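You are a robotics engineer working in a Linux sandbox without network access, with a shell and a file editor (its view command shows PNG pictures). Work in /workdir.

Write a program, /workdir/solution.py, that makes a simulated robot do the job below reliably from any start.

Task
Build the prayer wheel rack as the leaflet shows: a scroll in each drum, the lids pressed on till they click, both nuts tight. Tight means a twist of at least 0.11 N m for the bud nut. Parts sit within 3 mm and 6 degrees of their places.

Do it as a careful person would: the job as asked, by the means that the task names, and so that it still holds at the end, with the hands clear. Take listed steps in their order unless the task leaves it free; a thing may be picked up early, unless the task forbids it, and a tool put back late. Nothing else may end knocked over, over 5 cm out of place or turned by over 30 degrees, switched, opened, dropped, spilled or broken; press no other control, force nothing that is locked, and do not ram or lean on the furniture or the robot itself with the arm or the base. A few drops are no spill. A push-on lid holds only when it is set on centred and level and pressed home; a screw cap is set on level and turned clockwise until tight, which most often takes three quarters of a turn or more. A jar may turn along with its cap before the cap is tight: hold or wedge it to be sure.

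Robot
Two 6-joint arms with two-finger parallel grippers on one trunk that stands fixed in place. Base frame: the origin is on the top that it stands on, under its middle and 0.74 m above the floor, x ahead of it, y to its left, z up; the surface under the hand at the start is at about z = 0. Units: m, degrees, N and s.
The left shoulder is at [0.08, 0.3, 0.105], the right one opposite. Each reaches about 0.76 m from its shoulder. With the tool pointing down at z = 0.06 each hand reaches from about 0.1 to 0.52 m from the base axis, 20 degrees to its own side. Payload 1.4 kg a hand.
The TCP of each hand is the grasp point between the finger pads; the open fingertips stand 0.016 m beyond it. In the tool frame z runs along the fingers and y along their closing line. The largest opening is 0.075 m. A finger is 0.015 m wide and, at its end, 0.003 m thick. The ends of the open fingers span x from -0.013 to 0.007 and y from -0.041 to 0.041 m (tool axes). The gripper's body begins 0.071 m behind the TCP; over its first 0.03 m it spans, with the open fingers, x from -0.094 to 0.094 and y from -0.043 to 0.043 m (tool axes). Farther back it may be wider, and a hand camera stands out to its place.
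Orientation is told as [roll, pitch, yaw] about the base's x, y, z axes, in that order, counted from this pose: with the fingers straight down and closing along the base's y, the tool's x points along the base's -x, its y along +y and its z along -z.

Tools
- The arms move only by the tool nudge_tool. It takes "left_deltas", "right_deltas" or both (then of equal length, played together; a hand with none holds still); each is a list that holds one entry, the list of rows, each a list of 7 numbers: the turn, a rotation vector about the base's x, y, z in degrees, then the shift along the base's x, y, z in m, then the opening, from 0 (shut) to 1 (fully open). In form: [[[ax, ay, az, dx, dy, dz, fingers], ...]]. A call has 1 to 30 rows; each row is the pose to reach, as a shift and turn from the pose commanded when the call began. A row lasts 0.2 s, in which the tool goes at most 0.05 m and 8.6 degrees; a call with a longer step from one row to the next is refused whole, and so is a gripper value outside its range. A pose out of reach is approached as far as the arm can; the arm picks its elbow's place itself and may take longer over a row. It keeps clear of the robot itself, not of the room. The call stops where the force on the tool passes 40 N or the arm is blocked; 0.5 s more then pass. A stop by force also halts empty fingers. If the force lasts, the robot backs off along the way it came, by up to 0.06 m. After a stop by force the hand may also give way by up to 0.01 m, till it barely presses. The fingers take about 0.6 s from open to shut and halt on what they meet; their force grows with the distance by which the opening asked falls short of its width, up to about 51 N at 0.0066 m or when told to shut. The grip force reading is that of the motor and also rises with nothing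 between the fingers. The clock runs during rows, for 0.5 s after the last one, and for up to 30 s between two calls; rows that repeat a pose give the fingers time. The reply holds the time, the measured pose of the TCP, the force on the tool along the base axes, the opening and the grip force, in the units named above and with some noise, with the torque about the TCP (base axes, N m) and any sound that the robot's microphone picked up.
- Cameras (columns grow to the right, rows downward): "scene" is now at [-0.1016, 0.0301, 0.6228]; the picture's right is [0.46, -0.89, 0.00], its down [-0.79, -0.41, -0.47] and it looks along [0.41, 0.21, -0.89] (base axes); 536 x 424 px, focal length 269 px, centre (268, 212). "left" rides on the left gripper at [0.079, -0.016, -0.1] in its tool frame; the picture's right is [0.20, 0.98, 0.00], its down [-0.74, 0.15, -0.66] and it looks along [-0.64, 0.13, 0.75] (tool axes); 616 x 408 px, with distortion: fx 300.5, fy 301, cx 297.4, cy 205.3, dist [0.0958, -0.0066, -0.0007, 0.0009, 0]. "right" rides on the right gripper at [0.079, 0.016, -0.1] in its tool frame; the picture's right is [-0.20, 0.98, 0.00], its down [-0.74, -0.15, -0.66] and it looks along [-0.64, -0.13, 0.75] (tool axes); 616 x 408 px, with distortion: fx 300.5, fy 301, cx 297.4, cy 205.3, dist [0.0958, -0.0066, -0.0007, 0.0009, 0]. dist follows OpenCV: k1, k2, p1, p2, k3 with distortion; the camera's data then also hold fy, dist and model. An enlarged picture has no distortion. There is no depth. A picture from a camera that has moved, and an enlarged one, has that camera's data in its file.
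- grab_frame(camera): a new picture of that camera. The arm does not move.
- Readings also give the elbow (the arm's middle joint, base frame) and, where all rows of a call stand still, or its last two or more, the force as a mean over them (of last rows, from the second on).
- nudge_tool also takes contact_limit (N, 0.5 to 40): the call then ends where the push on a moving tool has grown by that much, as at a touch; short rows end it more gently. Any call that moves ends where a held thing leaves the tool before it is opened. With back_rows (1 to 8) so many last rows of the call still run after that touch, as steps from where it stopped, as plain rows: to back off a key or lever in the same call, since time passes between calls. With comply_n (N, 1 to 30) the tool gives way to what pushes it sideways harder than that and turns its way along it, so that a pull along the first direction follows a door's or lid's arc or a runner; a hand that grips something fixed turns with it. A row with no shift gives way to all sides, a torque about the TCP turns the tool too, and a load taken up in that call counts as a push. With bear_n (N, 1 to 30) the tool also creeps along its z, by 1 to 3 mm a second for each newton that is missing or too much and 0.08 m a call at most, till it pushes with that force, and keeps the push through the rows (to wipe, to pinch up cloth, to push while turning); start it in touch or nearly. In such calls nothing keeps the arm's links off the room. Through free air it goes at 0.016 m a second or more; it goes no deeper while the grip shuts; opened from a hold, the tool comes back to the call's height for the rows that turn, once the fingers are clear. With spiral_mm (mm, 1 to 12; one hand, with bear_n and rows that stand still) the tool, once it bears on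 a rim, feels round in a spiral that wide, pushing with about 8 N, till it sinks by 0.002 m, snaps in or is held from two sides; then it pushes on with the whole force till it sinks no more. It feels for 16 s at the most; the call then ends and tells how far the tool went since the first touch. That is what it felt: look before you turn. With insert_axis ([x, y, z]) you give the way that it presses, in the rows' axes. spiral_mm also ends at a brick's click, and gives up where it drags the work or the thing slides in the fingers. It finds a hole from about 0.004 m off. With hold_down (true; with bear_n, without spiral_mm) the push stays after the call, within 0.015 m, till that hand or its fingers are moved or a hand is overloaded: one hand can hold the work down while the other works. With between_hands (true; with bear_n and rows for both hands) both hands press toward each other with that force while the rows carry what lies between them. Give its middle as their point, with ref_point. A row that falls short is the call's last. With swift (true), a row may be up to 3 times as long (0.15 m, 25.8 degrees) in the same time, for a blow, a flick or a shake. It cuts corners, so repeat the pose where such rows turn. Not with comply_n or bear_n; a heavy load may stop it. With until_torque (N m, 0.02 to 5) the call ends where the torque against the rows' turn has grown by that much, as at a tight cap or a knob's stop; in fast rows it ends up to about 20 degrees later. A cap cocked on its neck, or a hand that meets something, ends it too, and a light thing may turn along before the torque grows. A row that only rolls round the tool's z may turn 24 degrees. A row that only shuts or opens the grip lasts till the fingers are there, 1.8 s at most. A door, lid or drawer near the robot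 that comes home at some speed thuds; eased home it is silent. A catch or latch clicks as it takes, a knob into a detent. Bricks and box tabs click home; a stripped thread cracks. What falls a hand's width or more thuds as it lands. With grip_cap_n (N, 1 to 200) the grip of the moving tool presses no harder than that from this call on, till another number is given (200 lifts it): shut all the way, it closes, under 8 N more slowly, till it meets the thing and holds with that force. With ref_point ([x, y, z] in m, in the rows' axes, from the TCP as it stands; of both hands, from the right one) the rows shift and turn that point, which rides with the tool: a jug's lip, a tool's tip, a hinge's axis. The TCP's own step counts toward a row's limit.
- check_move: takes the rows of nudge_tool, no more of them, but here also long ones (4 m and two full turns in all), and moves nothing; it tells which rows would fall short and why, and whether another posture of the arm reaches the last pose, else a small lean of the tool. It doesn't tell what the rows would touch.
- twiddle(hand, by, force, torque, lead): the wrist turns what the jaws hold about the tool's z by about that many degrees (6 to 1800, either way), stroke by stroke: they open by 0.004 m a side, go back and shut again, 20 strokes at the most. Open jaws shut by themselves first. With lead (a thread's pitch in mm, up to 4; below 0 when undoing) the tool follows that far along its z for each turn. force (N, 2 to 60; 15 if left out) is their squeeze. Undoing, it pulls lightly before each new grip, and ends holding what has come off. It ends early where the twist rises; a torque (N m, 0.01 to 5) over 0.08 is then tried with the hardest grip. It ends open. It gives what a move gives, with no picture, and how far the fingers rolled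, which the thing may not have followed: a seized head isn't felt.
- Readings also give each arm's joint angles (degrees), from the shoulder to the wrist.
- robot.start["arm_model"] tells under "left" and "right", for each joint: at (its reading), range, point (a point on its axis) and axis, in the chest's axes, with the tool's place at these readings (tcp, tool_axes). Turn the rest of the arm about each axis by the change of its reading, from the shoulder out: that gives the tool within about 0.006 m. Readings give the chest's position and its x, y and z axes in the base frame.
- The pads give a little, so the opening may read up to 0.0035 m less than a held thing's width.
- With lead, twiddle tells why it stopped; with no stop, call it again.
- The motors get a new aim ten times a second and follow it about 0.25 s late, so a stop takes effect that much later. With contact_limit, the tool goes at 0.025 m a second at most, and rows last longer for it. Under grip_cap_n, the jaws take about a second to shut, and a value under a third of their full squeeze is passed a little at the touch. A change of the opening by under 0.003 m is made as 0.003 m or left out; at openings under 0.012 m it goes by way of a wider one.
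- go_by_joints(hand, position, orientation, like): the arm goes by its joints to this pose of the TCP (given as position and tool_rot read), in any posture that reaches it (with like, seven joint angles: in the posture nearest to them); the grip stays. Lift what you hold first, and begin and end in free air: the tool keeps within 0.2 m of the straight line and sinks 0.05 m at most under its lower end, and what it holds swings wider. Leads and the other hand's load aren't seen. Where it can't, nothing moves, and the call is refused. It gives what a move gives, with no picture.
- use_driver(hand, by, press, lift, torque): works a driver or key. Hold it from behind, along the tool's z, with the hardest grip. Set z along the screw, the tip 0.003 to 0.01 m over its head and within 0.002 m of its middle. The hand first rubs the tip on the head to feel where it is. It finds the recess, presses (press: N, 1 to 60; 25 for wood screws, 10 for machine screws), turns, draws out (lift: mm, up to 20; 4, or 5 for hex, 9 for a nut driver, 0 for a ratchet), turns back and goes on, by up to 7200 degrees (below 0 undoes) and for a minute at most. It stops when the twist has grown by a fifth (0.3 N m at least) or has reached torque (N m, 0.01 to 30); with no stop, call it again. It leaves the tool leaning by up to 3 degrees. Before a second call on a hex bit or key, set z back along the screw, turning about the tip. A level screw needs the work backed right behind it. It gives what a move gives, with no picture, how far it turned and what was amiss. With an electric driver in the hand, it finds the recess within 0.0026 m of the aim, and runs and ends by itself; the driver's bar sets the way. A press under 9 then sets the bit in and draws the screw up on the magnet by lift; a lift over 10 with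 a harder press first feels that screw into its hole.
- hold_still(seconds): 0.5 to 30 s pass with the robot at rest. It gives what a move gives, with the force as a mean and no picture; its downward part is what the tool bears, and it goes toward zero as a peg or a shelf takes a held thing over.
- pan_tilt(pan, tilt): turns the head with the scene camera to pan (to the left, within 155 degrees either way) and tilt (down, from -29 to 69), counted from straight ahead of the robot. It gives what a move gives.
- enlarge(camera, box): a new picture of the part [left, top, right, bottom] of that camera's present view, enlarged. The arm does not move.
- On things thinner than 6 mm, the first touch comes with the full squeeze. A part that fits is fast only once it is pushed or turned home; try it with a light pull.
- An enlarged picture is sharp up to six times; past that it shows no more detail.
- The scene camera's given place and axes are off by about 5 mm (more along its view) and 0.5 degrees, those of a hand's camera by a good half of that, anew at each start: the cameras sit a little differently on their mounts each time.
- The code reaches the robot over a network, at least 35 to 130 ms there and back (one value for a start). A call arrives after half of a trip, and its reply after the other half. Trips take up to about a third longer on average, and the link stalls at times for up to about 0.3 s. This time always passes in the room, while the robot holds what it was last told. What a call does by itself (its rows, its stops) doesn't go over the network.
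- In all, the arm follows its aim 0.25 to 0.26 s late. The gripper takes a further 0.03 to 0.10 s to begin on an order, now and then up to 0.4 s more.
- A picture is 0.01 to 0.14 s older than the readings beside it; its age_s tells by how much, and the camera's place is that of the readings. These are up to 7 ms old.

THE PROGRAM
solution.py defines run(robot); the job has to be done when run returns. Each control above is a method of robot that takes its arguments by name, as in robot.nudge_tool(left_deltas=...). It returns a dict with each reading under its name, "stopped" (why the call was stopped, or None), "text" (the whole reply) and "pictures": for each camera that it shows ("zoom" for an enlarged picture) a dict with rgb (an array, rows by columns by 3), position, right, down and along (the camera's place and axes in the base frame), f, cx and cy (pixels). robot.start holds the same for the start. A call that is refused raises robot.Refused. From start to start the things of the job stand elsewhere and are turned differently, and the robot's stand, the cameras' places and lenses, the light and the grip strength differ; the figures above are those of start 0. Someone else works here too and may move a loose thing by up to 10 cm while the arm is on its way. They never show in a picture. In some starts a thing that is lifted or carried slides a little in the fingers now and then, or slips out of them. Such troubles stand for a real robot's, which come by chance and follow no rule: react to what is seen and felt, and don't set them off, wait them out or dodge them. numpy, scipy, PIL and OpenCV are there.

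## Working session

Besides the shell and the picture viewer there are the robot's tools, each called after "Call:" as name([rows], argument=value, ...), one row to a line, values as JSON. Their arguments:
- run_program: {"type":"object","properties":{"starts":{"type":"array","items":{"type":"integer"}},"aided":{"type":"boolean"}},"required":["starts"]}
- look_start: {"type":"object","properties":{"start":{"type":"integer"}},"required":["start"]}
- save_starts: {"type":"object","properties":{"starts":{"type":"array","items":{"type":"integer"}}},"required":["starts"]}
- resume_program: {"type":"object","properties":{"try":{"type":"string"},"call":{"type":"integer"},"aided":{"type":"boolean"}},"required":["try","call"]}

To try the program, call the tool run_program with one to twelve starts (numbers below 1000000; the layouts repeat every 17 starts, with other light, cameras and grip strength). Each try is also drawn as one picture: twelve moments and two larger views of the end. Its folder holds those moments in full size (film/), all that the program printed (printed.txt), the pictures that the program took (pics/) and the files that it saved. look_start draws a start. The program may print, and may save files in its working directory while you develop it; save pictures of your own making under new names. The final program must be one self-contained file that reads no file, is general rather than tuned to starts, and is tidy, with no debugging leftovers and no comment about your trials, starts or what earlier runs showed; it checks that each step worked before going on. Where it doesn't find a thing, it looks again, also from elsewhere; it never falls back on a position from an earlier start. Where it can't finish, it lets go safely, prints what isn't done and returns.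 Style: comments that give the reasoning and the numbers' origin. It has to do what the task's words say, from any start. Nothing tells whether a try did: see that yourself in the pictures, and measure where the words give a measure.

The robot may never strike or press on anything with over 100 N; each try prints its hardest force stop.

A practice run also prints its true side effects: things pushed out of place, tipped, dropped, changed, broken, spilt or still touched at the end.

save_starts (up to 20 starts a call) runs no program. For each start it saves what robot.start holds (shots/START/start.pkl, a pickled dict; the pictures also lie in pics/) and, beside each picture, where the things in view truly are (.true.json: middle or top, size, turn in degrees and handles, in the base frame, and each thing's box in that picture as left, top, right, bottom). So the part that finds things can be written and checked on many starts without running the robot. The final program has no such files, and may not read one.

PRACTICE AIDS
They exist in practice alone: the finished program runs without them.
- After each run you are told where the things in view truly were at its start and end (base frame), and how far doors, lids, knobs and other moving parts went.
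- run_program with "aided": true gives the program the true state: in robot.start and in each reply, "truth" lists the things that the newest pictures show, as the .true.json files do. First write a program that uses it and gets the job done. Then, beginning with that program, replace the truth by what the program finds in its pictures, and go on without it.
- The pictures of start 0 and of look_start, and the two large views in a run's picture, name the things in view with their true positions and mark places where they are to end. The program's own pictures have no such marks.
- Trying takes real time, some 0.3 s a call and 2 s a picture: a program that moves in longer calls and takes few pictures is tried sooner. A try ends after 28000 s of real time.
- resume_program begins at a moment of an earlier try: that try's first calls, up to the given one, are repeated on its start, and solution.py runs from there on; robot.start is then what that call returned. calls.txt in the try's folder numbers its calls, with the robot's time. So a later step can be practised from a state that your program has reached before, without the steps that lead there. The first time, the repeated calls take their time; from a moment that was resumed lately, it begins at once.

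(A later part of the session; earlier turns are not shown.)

```bash
cd /workdir; cat src/f_plan.py
```

```text
# ---------------------------------------------------------------------------------------------
# Planning: which arm takes a part at which angle, and by which way it gets there
# ---------------------------------------------------------------------------------------------

YAWS = np.arange(0, 360, 12)
TILTS = (-36, -24, -12, 0, 10, 20, 30, 40, 48, 55)
DROPS = np.array([0, 4, 8, 12, 16, 20, 24, 28, 33, 40]) * MM
RELAY = 3.0  # what it costs to set a part down on the way, on the scale of the other costs


def apart(A, B):
    """For each set of balls in A, its least clearance from the balls B."""
    d = norm(A[..., :, None, :3] - B[..., None, :, :3], axis=-1) - A[..., :, None, 3] - B[..., None, :, 3]
    return d.min((-1, -2))


def from_body(hand, Q, balls):
    """For each posture, the clearance of forearm and hand (balls in tool axes) from the robot itself."""
    limbs, balls = link_balls(hand, Q), carried(forward(hand, Q), balls)
    both = np.concatenate([balls, limbs[:, 6:]], 1)
    feet = np.min([foot.distance(both[..., :3]) for foot in FEET], 0) - both[..., 3]
    return np.min([feet.min(1), apart(both, FIXED_BALLS), apart(balls, limbs[:, :5])], 0)


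def allowed(hand, Q, width):
    """The clearance from itself as the robot judges it: by its readings, and with 11 mm more round
    the fingers and the gripper's body."""
    balls = hand_balls(hand, width)[::-2]
    balls[:, 3] += 0.011 * (balls[:, 2] > -0.1)
    # A wrist over the base's axis would leave open which way the base joint turns.
    wrist = apply(turn(2, -Q[:, 0]), links(hand, Q)[3][:, None, :3, 3] - base_of(hand))[:, 0, 0]
    return np.minimum(from_body(hand, Q, balls), wrist - 0.02)


def from_things(rig, balls, arm, skip):
    """For each set of balls, its clearance from the table and from what stands on it."""
    P, r = balls[..., :3], balls[..., 3]
    d = np.minimum(rig.from_clutter(P), P[..., 2] + 0.012 * (r < 3.5 * MM)) - r  # tips may skim the table
    for thing in rig.things:
        if thing is not skip and thing.carrier is not arm:
            pose = thing.pose()
            near = (norm(P - pose[:3, 3], axis=-1) - r < thing.size + 0.05) & (P[..., 2] - r < pose[2, 3] + 0.18)
            local = apply(inv(pose), P[near])
            d[near] = np.minimum(d[near], np.min([s.distance(local) for s in thing.shapes], 0) - r[near])
    return d.min(-1)


def room(rig, arm, Q, width, load=None, skip=None, present=False):
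    """For each posture, the least clearance of arm, hand and load (balls in tool axes) from all else.
    The other arm counts as it stands at present, or else by the column that it can't get out of the way."""
    if not 0 < len(Q) <= 200:  # in batches, to keep the arrays small
        batches = [room(rig, arm, Q[i:i + 200], width, load, skip, present) for i in range(0, len(Q), 200)]
        return np.concatenate([[]] + batches)
    true, balls = arm.true(Q), hand_balls(arm.hand, width)
    balls = balls if load is None else np.vstack([balls, load])
    tool = forward(arm.hand, true)
    both = np.concatenate([carried(tool, balls), link_balls(arm.hand, true)[:, 6:]], 1)
    least = np.min([from_things(rig, both, arm, skip), allowed(arm.hand, Q, width),
                    from_body(arm.hand, true, balls[::-2]) + 4 * MM], 0)
    base = base_of(rig.other(arm).hand)
    other = rig.other(arm).balls(every=10) if present else chain(base + 0.04 * UP, base + 0.3 * UP, 0.045, 6)
    other = other[norm(other[:, None, :3] - tool[:, :3, 3], axis=-1).min(1) < 0.4]
    return np.minimum(least, apart(both, other) - 0.02) if len(other) else least  # both arms' places are unsure


def burden(arm):
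    """The balls of an arm's load in tool axes, if it has one."""
    return carried(arm.load.local(), part_balls(arm.load.name)) if arm.load else None


def lifted(arm, T, height):
    """Poses that far above T (either may be an array). Where the arm can't keep the orientation up
    there, with a few degrees and millimetres to spare, the tool leans outward. Close to the arm's
    own base it also moves outward, once the fingers are clear, or the camera would meet the arm."""
    height, away = np.asarray(height)[..., None], (T[..., :3, 3] - base_of(arm.hand)) * [1, 1, 0]
    out, about = T + 0 * height[..., None], turn(2, heading(away))
    out[..., :3, 3] += height * UP + unit(away) * np.clip(height - 0.03, 0, 0.03) * ramp(norm(away, axis=-1)[..., None], 0.14, 0.11)
    for lean in (4, 8, 14, 22, 32):
        Q = arm.posture(out)
        short = (room_in_joints(Q) < 3) | (spare_reach(Q) < 3 * MM)
        if not short.any():
            break
        out[..., :3, :3] = np.where(short[..., None, None], about @ turn(1, -lean) @ inv(about) @ T, out)[..., :3, :3]
    return out


def tip_height(T):
    """How high the fingertips' lowest corner is with the tool at T (or at each of an array of poses)."""
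    z, back, front = FINGER[0][:3]
    return apply(T, np.array([[back, 0, z], [front, 0, z]]) * MM)[..., 2].min(-1)


def grasp(tilt, low, pad, along=0.0):
    """The tool's pose in an upright part's axes, the tips' lowest corner at the height low."""
    R = pointing(0, tilt)
    return shift(along - apply(R, pad)[0], 0, low - tip_height(R)) @ R


def grasps(kind):
    """The ways to hold a kind of part, and their costs: 20 degrees of tilt set the pads plumb."""
    alongs = (0, -0.03, 0.03) if kind.name == "rail" else (0,)
    found = [(grasp(tilt, kind.low, kind.pad, along), ((tilt - 18) / 35) ** 2 + 30 * abs(along))
             for tilt in TILTS for along in alongs]
    # Far out, the camera under the hand meets the table. It does so later if the very tips take
    # a tall part at its top.
    if kind.height > 0.03:
        found += [(grasp(tilt, kind.height - 0.011, np.array([0, 0, 0.012])), 3.0) for tilt in (55, 59, 63)]
    return tuple(map(np.array, zip(*found)))


def headings(kind):
    return turn(2, (0, 180) if kind.name == "rail" else YAWS)


def open_width(kind):
    return kind.width + 0.018  # the hand is lined up to about 4 mm before it comes down


def posture_cost(Q):
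    """Far from the joints' limits, with a straight wrist and with reach to spare is best, so that
    a part that sits a little off can still be lined up. Infinite where out of reach."""
    margin = room_in_joints(Q)
    cost = 2.5 * np.exp(-np.maximum(margin, 0) / 7) + 3 * np.exp(-spare_reach(Q) / 0.012)
    return np.where(margin > 2, cost + (Q[..., 4] / 50) ** 2 + (Q[..., 5] / 130) ** 2, np.inf)


def pose_cost(arm, poses):
    """The postures for these poses, and their cost. What is like a pose that has failed costs more."""
    Q = arm.posture(poses)
    cost = posture_cost(Q)
    for T in arm.shunned:
        turned = 3 - (poses[:, :3, :3] * T[:3, :3]).sum((1, 2))  # about the angle squared
        cost += 2.5 * np.exp(-turned / 0.2 - (norm(poses[:, :2, 3] - T[:2, 3], axis=1) / 0.06) ** 2)
    return Q, cost


def tightness(clearance):
    return np.where(clearance > 0, 3 * np.exp(-np.maximum(clearance, 0) / 0.005), np.inf)


def blindness(rig, arm, Q, points, skip):
    """A cost for each posture in which something stands between the camera and its point."""
    eyes = (forward(arm.hand, arm.true(Q)) @ arm.lens)[:, :3, 3]
    sight = points[:, None] + (eyes - points)[:, None] * np.linspace(0.15, 0.9, 12)[:, None]
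    return 2.5 * ramp(from_things(rig, np.pad(sight, ((0, 0), (0, 0), (0, 1))), arm, skip), 0.008, -0.003)


def table_costs(rig, arm, kind, poses, skip=None):
    """What it costs to come down to each of these tool poses on the table with open fingers."""
    flat = poses.reshape(-1, 4, 4)
    Q, cost = pose_cost(arm, flat)
    fine = np.flatnonzero(np.isfinite(cost))
    top = arm.posture(lifted(arm, flat[fine], 0.06))
    fine, top = fine[room_in_joints(top) > 2], top[room_in_joints(top) > 2]
    total, both = np.full(len(flat), np.inf), (Q[fine], top)
    clear = np.minimum(*(room(rig, arm, q, open_width(kind), skip=skip) for q in both))
    blind = np.maximum(*(blindness(rig, arm, q, apply(flat[fine], kind.pad[None])[:, 0], skip) for q in both))
    total[fine] = cost[fine] + tightness(clear) + blind + 0.7 * np.maximum(1 - tip_height(flat[fine]) / MM, 0)
    return total.reshape(poses.shape[:-2])


def seat_costs(rig, arm, kind, poses, skip=None):
    """For tool poses that hold a part on its seat: the cost, and how far above the seat the hand has
    to let go. Only bush, drum and scroll may slide the rest of the way."""
    flat, rise = poses.reshape(-1, 4, 4), kind.tip - kind.seat
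    cost = pose_cost(arm, shift(z=rise + 0.008) @ flat)[1]
    total, drop = np.full(len(flat), np.inf), np.zeros(len(flat))
    for height in DROPS if kind.name in ("bush", "drum", "scroll") else DROPS[:1]:
        fine = np.flatnonzero(cost + 60 * height < total)
        Q = arm.posture(shift(z=height + (kind.rest - kind.seat) / 2) @ flat[fine])
        fine, Q = fine[room_in_joints(Q) > 2], Q[room_in_joints(Q) > 2]
        here = cost[fine] + 60 * height + 0.5 * tightness(room(rig, arm, Q, kind.width + 0.007, skip=skip) - MM)
        if kind.name == "lid" and len(Q):  # the commands that press it home have to be allowed too
            Q = Q + arm.bearing(Q, kind.pad, PRESSES[-1])
            here += 3 * ramp(np.minimum(allowed(arm.hand, Q, kind.width) / MM, 3 * room_in_joints(Q)), 12, -12)
        drop[fine[here < total[fine]]] = height
        total[fine] = np.minimum(total[fine], here)
    return total.reshape(poses.shape[:-2]), drop.reshape(poses.shape[:-2])


def free_spots(rig, part, clear_of=None):
    """Poses on bare table between the arms where a part can be set down to be taken anew."""
    known = np.array([t.pose()[:2, 3] for t in rig.things] + [base_of(hand)[:2] for hand in SIDE], np.float32)
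    hull, outline_balls, found = cv2.convexHull(known), part_balls(part.name), []
    bare = cv2.erode(cv2.morphologyEx(rig.bare.astype(np.uint8), cv2.MORPH_CLOSE, disc(4)), disc(3))
    yaws = range(0, 180, 30) if part.name == "rail" else (0,)
    for x, y, yaw in itertools.product(np.arange(0.12, 0.44, 0.03), np.arange(-0.24, 0.25, 0.03), yaws):
        T = shift(x, y) @ turn(2, yaw)
        P = apply(T, outline_balls[:, :3])
        if cv2.pointPolygonTest(hull, (x, y), True) > -0.05 and sample(bare, (P[:, 1::-1] - GRID[0, 0, 1::-1]) / CELL).all():
            found.append((T, P))
    P = np.array([P for _, P in found]).reshape(len(found), -1, 3)
    gaps = [t.shapes[0].distance(apply(inv(t.pose()), P)).min(1) - 0.05 * (t is clear_of)
            for t in rig.things if t is not part]
    gaps += [s.distance(P).min(1) for s in FEET] + [rig.from_clutter(P).min(1)]
    score = np.minimum(np.min(gaps, 0), 0.06) - 0.1 * np.array([abs(T[1, 3]) + abs(T[0, 3] - 0.25) for T, _ in found])
    spots = []
    for i in np.argsort(-score):
        if np.min(gaps, 0)[i] > 0.02 and all(norm(found[i][0] - T) > 0.07 for T in spots) and len(spots) < 8:
            spots.append(found[i][0])
    return spots


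def seat_of(rig, kind, place):
    return rig.stand.pose() @ shift(place * MM, 0, kind.seat)


def hold_costs(rig, part, pose):
    """By arm and hold: what it costs to take a part from this pose on the table, and with which
    facing. In a tight corner finer steps are tried, and a sideways lean, which the pads square out."""
    holds, liking = grasps(part.kind)
    facings, extra = headings(part.kind), 0.0
    for _ in range(1 + (part.name in ROUND)):
        poses = pose @ facings @ holds[:, None]
        costs = np.array([table_costs(rig, arm, part.kind, poses, part) for arm in rig.arms]) + liking[:, None] + extra
        best = costs.min(2), facings[costs.argmin(2)]
        if costs.min() < 2.5:
            break
        leans, pivot = np.repeat([0, -6, 6], 60), shift(z=part.kind.low)
        facings, extra = turn(2, np.arange(180) * 6) @ pivot @ turn(0, leans) @ inv(pivot), np.abs(leans) / 6
    return best


def clearings(rig, part, cost, reckon):
    """Ways to move a loose neighbour without which a part's cost, as reckon() gives it, would be so
    much less that this pays. Each is given as for cheapest."""
    for other in rig.loose() if cost > RELAY + 1 else ():
        near = other.shapes[0].distance(apply(inv(other.pose()), part.pose()[:3, 3])) < 0.13
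        if near and other is not part and not other.tilt:
            rig.things.remove(other)
            without = reckon()
            rig.things.append(other)
            if without + RELAY < cost:
                take, facing = hold_costs(rig, other, other.pose())
                return [(take + hold_costs(rig, other, spot)[0], facing, other, spot)
                        for spot in free_spots(rig, other, clear_of=part)]
    return []


def cheapest(rig, options):
    """Of options (costs by arm and hold, facings, part, spot) the best, as (arm, part, hold, facing, spot)."""
    total, facing, part, spot = min(options, key=lambda option: option[0].min())
    a, g = np.unravel_index(total.argmin(), total.shape)
    log("PLAN", part.name, part.pose()[:3, 3], rig.arms[a].hand, "grasp", g, "facing %.0f lean %.0f" % (heading(facing[a, g][:, 0]), 57.3 * facing[a, g][2, 1]), "cost %.2f" % total.min(), None if spot is None else spot[:2, 3])  #DEV
    if not np.isfinite(total.min()):
        raise Setback(f"no arm can take the {part.name} to its place")
    return rig.arms[a], part, grasps(part.kind)[0][g], facing[a, g], spot


def choose(rig, parts, places):
    """Which place to fill next, and what to take for it and how: (place, arm, part, hold, facing, spot).
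    The tool's pose in the part's axes is facing @ hold. With a spot the part is only set down there:
    it is in the way of another one, or no single hold suits both the table and the stand."""
    kind = parts[0].kind
    takes, facings = zip(*(hold_costs(rig, part, part.pose()) for part in parts))
    holds, liking = grasps(kind)
    gives = [np.array([seat_costs(rig, arm, kind, seat_of(rig, kind, place) @ headings(kind) @ holds[:, None])[0].min(1)
                       for arm in rig.arms]) for place in places]
    direct = np.array([[(take + give).min() for give in gives] for take in takes])
    relayed = np.array([[take.min() + (give + liking).min() + RELAY for give in gives] for take in takes])
    costs = np.minimum(np.minimum(direct, relayed), 99)
    count = min(costs.shape)
    pairs = min((list(zip(p, s)) for p in itertools.combinations(range(len(parts)), count)
                 for s in itertools.permutations(range(len(places)), count)), key=lambda pairs: sum(costs[p] for p in pairs))
    i, j = min(pairs, key=lambda pair: costs[pair])
    part = parts[i]
    options = [(takes[i] + gives[j], facings[i], part, None)]
    for spot in free_spots(rig, part) if relayed[i, j] < direct[i, j] else ():
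        there = hold_costs(rig, part, spot)[0]
        options.append((takes[i] + there + (there + gives[j]).min() + RELAY, facings[i], part, spot))
    options += clearings(rig, part, takes[i].min(), lambda: hold_costs(rig, part, part.pose())[0].min())
    log("choose", part.name, places[j], "take %.2f give %.2f" % (takes[i].min(), gives[j].min()))  #DEV
    return places[j], *cheapest(rig, options)


def outcome(kind, tilts):
    """For a fallen part that is let go at these tilts: the rest that it comes to, and a cost for what
    is then left to do. The hand swings through some 90 degrees at a time, if it stands favourably."""
    period = 180 if kind.name in EITHER_WAY_UP else 360
    tilts, rests = np.abs((tilts + period / 2) % period - period / 2)[..., None], np.array((0,) + kind.rests)
    costs = np.where((rests > 0) | (tilts < kind.rights), RELAY * rests / 70 + np.abs(tilts - rests) / 20, np.inf)
    return rests[costs.argmin(-1)], costs.min(-1)


def landings(rig, arm, part, poses):
    """For tool poses at which a part that is being turned touches the table: how much higher it has
    to be let go for the tilted hand to stay clear, and what that costs."""
    balls = hand_balls(arm.hand, OPEN)
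    balls = balls[balls[:, 3] > 5 * MM]
    drops = np.maximum(6 * MM - (apply(poses, balls[:, :3])[..., 2] - balls[:, 3]).min(-1), 0)
    raised = poses + drops[..., None, None] * (shift(z=1) - np.eye(4))
    return drops, table_costs(rig, arm, part.kind, raised, part) + (drops / 0.02) ** 2


def choose_turn(rig, part):
    """How to take a part that has fallen over, so that a swing of the hand about the fingers' closing
    line brings it nearest to upright: (arm, part, hold, facing, spots). A neighbour may have to go first."""
    kind, pad, spots = part.kind, shift(*-part.kind.pad), free_spots(rig, part)[:4]
    slants, tilts = np.arange(-180, 180, 6), np.arange(-54, 61, 6)  # of the fingers: to its axis, to the plumb
    holds, facings = shift(z=kind.waist) @ pointing(0, slants) @ pad, turn(2, (0, 180) if part.tilt % 180 else YAWS)
    poses = part.pose() @ facings @ holds[:, None]

    def takes():
        costs, downward = np.full((2,) + poses.shape[:2], np.inf), poses[..., 2, 2] < -0.6
        costs[:, downward] = [table_costs(rig, arm, kind, poses[downward], part) for arm in rig.arms]
        return costs

    take = takes()
    aside = clearings(rig, part, take.min(), lambda: takes().min())
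    if aside:
        *move, spot = cheapest(rig, aside)
        return *move, [spot]
    ends = np.array([spot @ shift(z=max(kind.waist, 0.011)) @ pointing(YAWS, tilts[:, None]) @ pad for spot in spots])
    give = np.array([landings(rig, arm, part, ends)[1].min((0, 2)) for arm in rig.arms])
    total = take + (give[:, None] + outcome(kind, slants[:, None] - tilts)[1]).min(2)[..., None]
    a, g, h = np.unravel_index(total.argmin(), total.shape)
    log("TURN", part.name, part.middle(), part.tilt, rig.arms[a].hand, "cost %.2f take %.2f" % (total.min(), take[a, g, h]), "slant", slants[g], "facing", h)  #DEV
    if not np.isfinite(total.min()):
        raise Setback(f"no arm can get at the {part.name} that has fallen over")
    return rig.arms[a], part, holds[g], facings[h], spots


def choose_hold(rig, part):
    """The arm, the hold and the facing with which to grip a part where it sits on the stand."""
    holds, liking = grasps(part.kind)
    poses = part.pose() @ headings(part.kind) @ holds[:, None]
    costs = np.array([seat_costs(rig, arm, part.kind, poses, part)[0] + liking[:, None] for arm in rig.arms])
    if not np.isfinite(costs.min()):
        raise Setback(f"no arm can get at the {part.name}")
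    a, g, h = np.unravel_index(costs.argmin(), costs.shape)
    return rig.arms[a], holds[g], headings(part.kind)[h]


def choose_stroke(rig, nut):
    """The arm, the hold and the clockwise run of facings with which to turn a nut on its stud."""
    yaws, options = -np.arange(0, 360, 7.5), []
    for arm, (hold, liking) in itertools.product(rig.arms, zip(*grasps(nut.kind))):
        Q, cost = pose_cost(arm, nut.pose() @ turn(2, yaws) @ hold)
        fine = np.isfinite(cost)
        cost[fine] += liking + tightness(room(rig, arm, Q[fine], open_width(nut.kind), skip=nut))
        for count in (25, 21, 17, 13, 9, 6):
            mean = np.mean([np.roll(cost, -k) for k in range(count)], 0)
            options.append((mean.min() + 25 / count, arm, hold, yaws[mean.argmin()] + yaws[:count]))
    cost, *choice = min(options, key=lambda option: option[0])
    log("STROKE", choice[0].hand, "cost %.2f" % cost, choice[2][[0, -1]], "tilt %.0f" % np.degrees(np.arccos(-choice[1][2, 2])))  #DEV
    if not np.isfinite(cost):
        raise Setback("no arm can turn the nut")
    return choice


def tucked(arm, base, reach=0.23):
    """A posture drawn in toward the arm's base, the fingertips well above the stand and the jars."""
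    place = shift(*base_of(arm.hand)[:2]) @ turn(2, base) @ shift(reach, 0, 0.21)
    return inverse(arm.hand, place @ pointing(0, 22))


def travel(rig, arm, goal, alone=False):
    """Go to a posture by the way that best combines shortness and clearance. The ways tried first
    lead up and in from both ends; if none of them is clear, their corners are varied at random."""
    if room_in_joints(goal) < 0:
        raise Setback("a pose is out of reach")
    if not alone:
        park(rig, rig.other(arm), arm.balls(goal, every=10))
    arm.regain_track()
    load, width, escapes, rated = burden(arm), max(arm.width, arm.opening * OPEN), [], []
    for q in (arm.q, goal):
        T = forward(arm.hand, arm.true(q))
        high, home = arm.posture(lifted(arm, T, max(0.19 - T[2, 3], 0.02))), tucked(arm, q[0])
        escapes.append([[], [home]] + [[high], [high, home]] * bool(room_in_joints(high) > 2))
    ways = [out + back[::-1] + [goal] for out in escapes[0] for back in escapes[1]]
    ends = room(rig, arm, np.array([arm.q, goal]), width, load, present=True)
    for _ in range(5):
        for way in ways:
            path = arm.spaced(way, 0.025, 10, arm.q)
            clear = room(rig, arm, path, width, load, present=True)
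            cost = 0.04 * len(path) + np.exp(-np.maximum(clear, -0.03) / 0.012).sum() + 30 * (clear.min() < 0)
            rated.append((cost, clear.min(), way, path))
        rated.sort(key=lambda entry: entry[0])
        for cost, least, way, path in [entry for entry in rated if entry[1] > min(*ends, 0.006) - 0.003][:3]:
            probe = path[np.linspace(0, len(path) - 1, min(len(path), 30)).astype(int)]
            log("travel", arm.hand, "try", _, "rows", len(path), "room %.3f" % least, ends, goal)  #DEV
            if least > min(ends[0], 0) - 0.004 and arm.reachable(probe) == len(probe):
                return arm.swing(way)
        ways = [[np.clip(q + rig.chance.normal(size=6) * 15, LIMITS[0] + 8, LIMITS[1] - 8)
                 for q in way[:-1] or [(arm.q + goal) / 2]] + [goal] for _, _, way, _ in rated[:4] * 5]
    raise Setback(f"no clear way for the {arm.hand} arm")


def park(rig, arm, clear_of=None):
    """Draw an arm in and turn it outward, as far as what stands beside the table allows. Its elbow
    then leans back, so it stays farther out where the other arm (given as balls) needs that room."""
    Q = np.array([tucked(arm, outward * SIDE[arm.hand], reach) for reach in (0.23, 0.36) for outward in (60, 45, 30, 15, 0)])
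    there = np.abs(Q - arm.q).max(1) < 3
    merit = np.minimum(room(rig, arm, Q, OPEN, burden(arm), present=True), 0.03) + 2 * MM * there
    if clear_of is not None:
        merit += 0.5 * np.minimum(apart(arm.balls(Q, every=10), clear_of), 0.07)
    if not there[merit.argmax()]:
        travel(rig, arm, Q[merit.argmax()], alone=True)


def outlooks(rig, arm, point, distances, margin):
    """Postures from which the hand's camera sees a point above the fingers in its picture."""
    aims = [apply(arm.lens, d * unit(np.array([0, -0.3, 1]))) for d in distances]
    poses = np.array([shift(*point) @ pointing(YAWS, tilt) @ shift(*-aim)
                      for tilt in range(-30, 50, 10) for aim in aims]).reshape(-1, 4, 4)
    Q = arm.posture(poses)
    Q = Q[(room_in_joints(Q) > 5) & (np.abs(Q[:, 4]) < 45) & (np.abs(Q[:, 0]) < 110)]
    clear = room(rig, arm, Q, OPEN)
    return Q[clear > np.clip(0.75 * clear.max(initial=0), 0.02, margin)]


def vantage(rig, point, distances, merit):
    """An arm and a posture from which a point is in plain sight; merit rates an array of camera poses."""
    options = []
    for arm in rig.arms:
        Q = outlooks(rig, arm, point, distances, 0.04) if not arm.load else []
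        if len(Q):
            cost = 0.1 * posture_cost(Q) + 0.2 * blindness(rig, arm, Q, np.tile(point, (len(Q), 1)), None)
            cost += 0.15 * (point[1] * SIDE[arm.hand] < 0) - merit(forward(arm.hand, arm.true(Q)) @ arm.lens)
            options.append((cost.min(), arm, Q[cost.argmin()]))
    if not options:
        raise Setback("no hand can look there")
    return min(options, key=lambda option: option[0])[1:]


def coverage(cameras, points):
    """How well each camera pose shows each point: above the fingers, and steeply, as less is then hidden."""
    x, y, depth = np.moveaxis(apply(inv(cameras), points), -1, 0)
    shown = (np.abs(x) < 0.9 * depth) & (np.abs(y / depth + 0.3) < 0.3) & (depth < 0.6)
    return shown * unit(cameras[..., None, :3, 3] - points)[..., 2] ** 2
```

```bash
cd /workdir; cat src/g_skills.py
```

```text
# ---------------------------------------------------------------------------------------------
# Handling. Every move near a part ends with a picture and is corrected from it.
# ---------------------------------------------------------------------------------------------

def examine(rig, view, thing, *doubts):
    """Find a thing in a view. A small part's distance shows only in its size, so it is enlarged."""
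    if not rig.observe(view, thing, *doubts):
        return False
    if thing.name in ROUND:
        rig.observe(rig.closer(view, thing.middle(), 0.042 if thing.name == "drum" else 0.03), thing)
    return True


def look(rig, arm, thing=None):
    """Find the arm's load, and a thing on the table, in one picture of the hand's camera."""
    view = rig.picture(arm)
    if arm.load and not examine(rig, view, arm.load, *IN_HAND):
        raise Setback(f"the {arm.load.name} isn't seen in the fingers")
    if thing:
        planned = thing.pose()
        if not examine(rig, view, thing, *ON_TABLE):
            if thing in rig.loose():
                rig.lose(thing)
            raise Setback(f"the {thing.name} isn't seen where it was")
        if norm((thing.pose() - planned)[:3, 3]) > 0.015:  # more than the plan's margins allow for
            raise Setback(f"the {thing.name} isn't where the move was planned")
    return view


def inspect(rig, part):
    """See from three sides which way up a part is, for from one side several rests can look alike."""
    def novelty(cameras):  # best from other sides than before, and from about half way up
        rays = unit(cameras[:, :3, 3] - part.middle())
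        return -np.max([rays @ ray for ray in sights] + [0.5 * np.abs(rays[:, 2] - 0.7)], 0)

    def support(match):
        def alike(spot, tilt):
            cosine = spot[:3, 0] @ match[2][:3, 0] if tilt % 180 else 1
            return tilt == match[3] and (abs(cosine) if part.name in EITHER_WAY_UP else cosine) > 0.85

        return sum(max([0] + [m[0] - 1 for m in ballot if alike(*m[2:])]) for ballot in ballots) + 0.05 * (not match[3])

    sights, ballots = [], []
    for _ in range(3):
        arm, posture = vantage(rig, part.middle(), (0.17, 0.22, 0.3), novelty)
        travel(rig, arm, posture)
        view = rig.closer(rig.picture(arm), part.middle(), 0.06)
        sights.append(unit(view.camera()[:3, 3] - part.middle()))
        ballots.append(rig.rests_seen(view, part))
    best = max(itertools.chain(*ballots), key=lambda match: support(match) + 0.01 * match[0], default=None)
    log("INSPECT", part.name, part.middle(), "was", part.tilt, np.array(sights), sorted({(round(float(support(m)), 2), m[3], int(round(heading(m[2][:3, 0]), -1))) for m in itertools.chain(*ballots)}, reverse=True)[:7])  #DEV
    if not best or support(best) < 0.4:
        rig.lose(part)
        raise Setback(f"the {part.name} isn't made out from close by")
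    part.put(None, settled(best[2]), on_table(6, 8 if best[3] % 180 else 0.1), best[3])
    part.doubtful = False
    rig.observe(view, part)


def align(rig, arm, thing, goal, point, degrees, mm, slack=0.2):
    """Look and correct till the tool is at goal() within these limits, judged at one of its points.
    With each try the limits grow by the share slack, for a stretched arm can't be set so finely."""
    for attempt in range(6):
        look(rig, arm, thing)
        off = norm(miss(arm.pose(), goal(), point) / np.sqrt(np.diag(spread(degrees, mm))))
        log("align", thing.name, attempt, "off %.2f" % off, miss(arm.pose(), goal(), point) * np.r_[[57.3] * 3, [1000] * 3])  #DEV
        if off < 1 + slack * attempt:
            return
        arm.settle(goal())
    raise Setback(f"the {arm.hand} hand doesn't come to rest at the {thing.name}")


def rise(arm, height):
    """Lift the hand straight up; it leans only from where the wrist can't go on without."""
    arm.follow(arm.posture(lifted(arm, arm.pose(), np.linspace(0, height, int(height / 0.015) + 2)[1:])), learn=0)


def check_grip(arm, kind):
    """The pads give by up to 3.5 mm; outside of that the fingers hold something else, or nothing."""
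    if not -4.5 * MM < arm.width - kind.width < 2 * MM:
        raise Setback(f"the fingers read {arm.width / MM:.1f} mm on a {kind.name}")


def reach_for(rig, arm, part, goal):
    """Bring the open fingers round a part; goal(height) is the tool's pose that far above the hold."""
    kind, arm.aim = part.kind, goal()
    arm.opening = open_width(kind) / OPEN
    travel(rig, arm, arm.posture(lifted(arm, goal(), 0.06)))
    look(rig, arm, part)
    top = carried(part.pose(), part_balls(part.name))[:, 2:].sum(1).max()
    above = top + 0.007 - tip_height(goal())  # the fingertips just clear the part
    lean = inv(goal(above)) @ lifted(arm, goal(), above)
    arm.line(goal(above) @ lean)
    align(rig, arm, part, lambda: goal(above) @ lean, kind.pad, 3, (4, 4, 5))
    arm.line(goal(), 0.008)
    align(rig, arm, part, goal, kind.pad, 2, (2.2, 2.2, 2))


def grip(rig, arm, part, hold, facing):
    kind = part.kind
    reach_for(rig, arm, part, lambda height=0.0: shift(z=height) @ part.pose() @ facing @ hold)
    # The pads centre the part and square it to themselves; its other offsets stay as they were.
    offset = gap(inv(hold), inv(arm.pose()) @ part.pose() @ facing) * [0, 1, 0, 1, 0, 1]
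    arm.set_fingers(0, kind.grip)
    log("grip", kind.name, arm.width)  #DEV
    check_grip(arm, kind)
    part.put(arm, inv(hold) @ step(offset), spread((0.7, 1.2, 0.5), (1.2, 0.5, 1.2)), part.tilt)
    arm.load = part


def take(rig, arm, part, hold, facing):
    grip(rig, arm, part, hold, facing)
    rise(arm, 0.06)
    check_grip(arm, part.kind)
    look(rig, arm)
    log("held", part.name, gap(inv(hold), part.local()) * np.r_[[57.3] * 3, [1000] * 3])  #DEV


def let_go(arm, *where):
    """Open a little and note where the load now is, as for Thing.put."""
    part, width, arm.load = arm.load, arm.load.kind.width, None
    part.put(*where)
    arm.set_fingers(width + 0.007)


def set_down(rig, arm, spots):
    """Put the load on the handiest of these free spots. One that had fallen over is turned as far
    toward upright as the hand can go; failing that, its top toward the arm suits the next try best."""
    part, grasped = arm.load, inv(arm.load.local())
    tilts = np.array([t for t in range(-180, 180, 6) if (turn(1, t) @ grasped)[2, 2] < -0.45] if part.tilt else [0])
    flats = np.reshape([spot @ headings(part.kind) for spot in spots], (-1, 1, 4, 4))
    poses = flats @ np.array([lying(part.name, tilt) for tilt in tilts])
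    if part.tilt:
        (rests, left), (drops, costs) = outcome(part.kind, tilts), landings(rig, arm, part, poses @ grasped)
        inward = (unit(poses[..., :2, 2]) * unit(base_of(arm.hand)[:2] - poses[..., :2, 3])).sum(-1)
        costs += left + 0.75 * (1 - inward) * (rests % 180 > 0)
        poses[..., 2, 3] += drops
    else:
        rests, costs = tilts, table_costs(rig, arm, part.kind, shift(z=2 * MM) @ poses @ grasped)
    if not np.isfinite(costs).any():
        raise Setback(f"the {part.name} can't be set down as it is held")
    i, j = np.unravel_index(costs.argmin(), costs.shape)

    def goal(height):
        return shift(z=height) @ poses[i, j] @ inv(part.local())

    arm.aim = goal(0)
    travel(rig, arm, arm.posture(lifted(arm, goal(0), 0.06)))
    check_grip(arm, part.kind)
    view = rig.picture(arm)
    examine(rig, view, part, *IN_HAND)  # if it isn't made out, the table will show where it is
    for landmark in rig.loose() + [rig.stand]:  # they tell how high the hand truly is here
        if rig.in_sight(view, landmark):
            rig.observe(view, landmark)
    arm.line(goal(0.012))
    arm.line(goal(-3 * MM), 0.005, learn=0)
    off = (part.pose() - poses[i, j])[:3, 3]
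    log("set down", part.name, part.middle(), "off", off / MM, "tilt", tilts[j], "rest", rests[j], "cost %.2f" % costs[i, j])  #DEV
    if off[2] > 8 * MM:
        raise Setback(f"the {part.name} doesn't get down to the table")
    spot = shift(*off[:2]) @ flats[i, 0] @ turn(2, 180 * (tilts[j] < 0))
    part.doubtful = bool(part.tilt)
    let_go(arm, None, spot, on_table(8, 5) if part.tilt else on_table(2, 1), rests[j])
    rise(arm, 0.06)
    if not part.doubtful:
        look(rig, arm, part)


def gauge(rig, arm, place, facing):
    """Stand the held nut on the rail for a moment. That tells its distance from the camera, which
    pictures alone give only to some 3 mm: too little to tell the stud's top from its thread."""
    nut = arm.load

    def spot():  # midway between the stud and the next hole
        return seat_of(rig, nut.kind, 0.8 * place) @ facing

    arm.line(shift(z=0.008) @ spot() @ inv(nut.local()))
    look(rig, arm, rig.stand)
    arm.line(shift(z=-0.005) @ spot() @ inv(nut.local()), 0.004, learn=0)
    look(rig, arm, rig.stand)
    log("gauge", gap(spot(), nut.pose()) * np.r_[[57.3] * 3, [1000] * 3]); truth_error(rig, arm, nut)  #DEV
    if abs(gap(spot(), nut.pose())[5]) > 4.5 * MM:
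        raise Setback("the nut didn't come to stand on the rail")
    rig.belief.impose(lambda: inv(spot()) @ nut.pose(), np.r_[rig.stand.slots(), nut.slots()], np.eye(4),
                      spread((1, 1, 90), (100, 100, 0.2)))
    log("gauged", gap(spot(), nut.pose()) * np.r_[[57.3] * 3, [1000] * 3], rig.belief.x[nut.bias]); truth_error(rig, arm, nut)  #DEV
    rise(arm, 0.018)


def thread(rig, arm, place, facing):
    """Bring the load's hole over the tip of its spindle or stud, and a little way down on it."""
    part, kind = arm.load, arm.load.kind
    tip = kind.tip - kind.seat

    def goal(height, offset=np.eye(4)):
        return shift(z=height) @ seat_of(rig, kind, place) @ facing @ offset @ inv(part.local())

    arm.aim = goal(0)
    travel(rig, arm, arm.posture(lifted(arm, goal(tip + 0.008), 0.016)))
    check_grip(arm, kind)
    look(rig, arm, rig.stand)
    if kind.name == "nut":
        gauge(rig, arm, place, facing)
    push, enough = (6 * MM, NUT_ENTERS / 2 * MM) if kind.name == "nut" else (9 * MM, 3.5 * MM)
    # A hole catches the pointed tip within 2.4 mm or more. The camera looks along the part's x and
    # is least sure of that, so after a miss the aim is shifted that way first.
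    for x, y in ((0, 0), (2, 0), (-2, 0), (0, 2), (0, -2), (4, 0), (-4, 0)):
        offset = shift(x * MM, y * MM)
        arm.settle(goal(tip + 0.005, offset))
        align(rig, arm, rig.stand, lambda: goal(tip + 0.005, offset), part.local()[:3, 3],
              (1.5, 1.5, 0.4) if kind.name == "rail" else (1.5, 1.5, 10), (0.9, 0.9, 3), slack=0.4)
        truth_error(rig, arm, part); checkpoint(rig, "hover " + kind.name)  #DEV
        arm.line(goal(tip - push, offset), 0.004, learn=0)
        check_grip(arm, kind)
        rig.belief.loosen(rig.stand.slot, on_table(0.5, 0.2))
        look(rig, arm, rig.stand)
        error = gap(seat_of(rig, kind, place) @ shift(z=tip) @ facing, part.pose())
        log("threaded", kind.name, x, y, error * np.r_[[57.3] * 3, [1000] * 3]); truth_error(rig, arm, part)  #DEV
        if norm(error[3:5]) < 6 * MM and error[5] < -enough:  # too near to have gone down beside the tip
            part.place = place
            return
        arm.line(goal(tip + 0.008, offset), learn=0)
        look(rig, arm, rig.stand)
    raise Setback(f"the {kind.name} didn't go onto the tip")


def height_left(rig, part):
    """How far above its seat a part on the stand is."""
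    return (part.pose() - seat_of(rig, part.kind, part.place))[2, 3]


def press_home(rig, arm):
    """Press the lid down, harder and harder, till it clicks."""
    rest, knob = arm.command, apply(arm.load.local(), 0.02 * UP)
    for force in PRESSES:
        if not rig.clicked:
            arm.send([rest + arm.bearing(arm.q, knob, force)] * 3)
            log("press", force, arm.force, rig.clicked)  #DEV
    arm.send([rest] * 2)


def leave(rig, arm):
    """Let go of a part on its spindle or stud, and see that it lies where it should."""
    part, kind = arm.load, arm.load.kind
    facing = turn(2, heading((inv(rig.stand.pose()) @ part.pose())[:3, 0]))
    let_go(arm, rig.stand, shift(part.place * MM, 0, kind.rest) @ facing, spread((0.5, 0.5, 0.1), (0.4, 0.4, 1)))
    rig.belief.loosen(rig.stand.slot, on_table(0.7, 0.3))
    view = rig.picture(arm)
    rig.observe(view, rig.stand)
    seen = examine(rig, view, part, 0.0, spread((2, 2, 0.1), (1, 1, 10)))
    log("SEATED", kind.name, part.place, seen, part.local()[:3, 3] / MM); truth_error(rig, arm, part)  #DEV
    # The drum's rim, 8 mm above the scroll's top, can pass for it.
    if part.local()[2, 3] - kind.rest > (12 if kind.name == "scroll" else 3) * MM:
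        raise Setback(f"the {kind.name} sticks above its seat")
    if kind.name == "lid" and not rig.clicked:
        raise Setback("the lid didn't click")
    if kind.name != "nut":
        rig.finish(part)


def seat(rig, arm, drop=0.0):
    """Lower a threaded part to that far above its seat, and leave it. The spindle guides it now,
    and knows better than the camera where it belongs, so the hand just goes straight down."""
    part, kind = arm.load, arm.load.kind
    arm.line(shift(z=drop + kind.rest - kind.seat - height_left(rig, part)) @ arm.pose(), 0.01, learn=0)
    checkpoint(rig, "lowered " + kind.name)  #DEV
    if kind.name == "lid":
        press_home(rig, arm)
    leave(rig, arm)
    rise(arm, max(kind.tip - kind.seat - drop, kind.height) - kind.low + 0.025)


def put_on(rig, arm, places):
    """Put the load on the handiest of these places of the stand."""
    part, kind = arm.load, arm.load.kind
    poses = np.array([seat_of(rig, kind, place) @ headings(kind) for place in places]) @ inv(part.local())
    costs, drops = seat_costs(rig, arm, kind, poses)
    if not np.isfinite(costs.min()):
        raise Setback(f"the {kind.name} can't be put on as it is held")
    i, j = np.unravel_index(costs.argmin(), costs.shape)
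    log("put_on", kind.name, places[i], "facing", j, "drop", drops[i, j], "cost %.2f" % costs.min())  #DEV
    thread(rig, arm, places[i], headings(kind)[j])
    seat(rig, arm, drops[i, j])


def reseat(rig, part):
    """Take a part anew where it was left on its spindle, and push it the rest of the way."""
    arm, hold, facing = choose_hold(rig, part)
    grip(rig, arm, part, hold, facing)
    seat(rig, arm)


def tighten(rig, nut):
    """Screw a nut down stroke by stroke, turning the tilted hand about the stud, till it is tight."""
    arm, hold, arc = choose_stroke(rig, nut)
    kind = nut.kind

    def goal(height=0.0, yaw=arc[0]):
        return shift(z=height) @ nut.pose() @ turn(2, yaw) @ hold

    def twist(yaws, height=-2 * MM, **options):
        """Turn through these facings, pressing down lightly, and read the torque about the stud."""
        arm.follow(arm.posture(goal(height, np.array(yaws))), learn=0, **options)
        value = (arm.torque + np.cross((arm.pose() - nut.pose())[:3, 3], arm.force))[2]
        log("twist", "%.0f %.3f" % (arc[0] - yaws[-1], value), "width %.1f" % (arm.width / MM))  #DEV
        return value

    reach_for(rig, arm, nut, goal)
    free = [twist([yaw], 0) for yaw in arc[1:5]][1:]  # what the joints' friction alone reads
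    arm.follow(arm.posture(goal(0, arc[4::-1])))
    for _ in range(int(TURNS * 360 / (arc[0] - arc[-1]))):
        checkpoint(rig, "stroke")  #DEV
        align(rig, arm, rig.stand, goal, kind.pad, 3, (2.2, 2.2, 2.5))
        examine(rig, rig.picture(arm), nut, spread(0.1, (0.05, 0.05, 0.5)))
        log("stroke", "height %.1f" % (height_left(rig, nut) / MM), "idle %.3f" % np.median(free)); truth_error(rig, arm, nut, True)  #DEV
        # Each stroke begins as a short trial with a firm grip, under which the fingers slip only
        # at 0.3 N m or more. If the nut is free, the rest is turned with a grip that slips at a
        # quarter of that, so that the loose stand isn't dragged round when the nut meets the rail.
        arm.set_fingers(0, 35)
        check_grip(arm, kind)
        idle, yaw = np.median(free), arc[2]
        extra = [twist(arc[1:3]) - idle]
        while extra[-1] > TIGHT / 2.5 and sorted([0] + extra)[-2] < TIGHT and len(extra) < 7:
            yaw -= 3
            extra.append(twist([yaw]) - idle)
        tight = sorted([0] + extra)[-2] >= TIGHT  # twice, for one reading may be a stray one
        if not tight:
            free += [idle + extra[-1]] * bool(extra[-1] < TIGHT / 2.5)
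            twist(np.r_[yaw, arc[arc < yaw]], grip_cap_n=8)
        arm.set_fingers(kind.width + 0.012)
        if tight:
            break
        arm.follow(arm.posture(goal(0, arc[::-1])), learn=0)
    else:
        raise Setback("the nut doesn't get tight")
    look(rig, arm, rig.stand)
    log("TIGHT", np.array(extra), "height %.1f" % (height_left(rig, nut) / MM)); truth_error(rig, arm, nut, True)  #DEV
    if height_left(rig, nut) > 2.5 * MM:
        raise Setback("the nut sticks above the rail")
    rig.finish(nut)
    rise(arm, 0.05)
```

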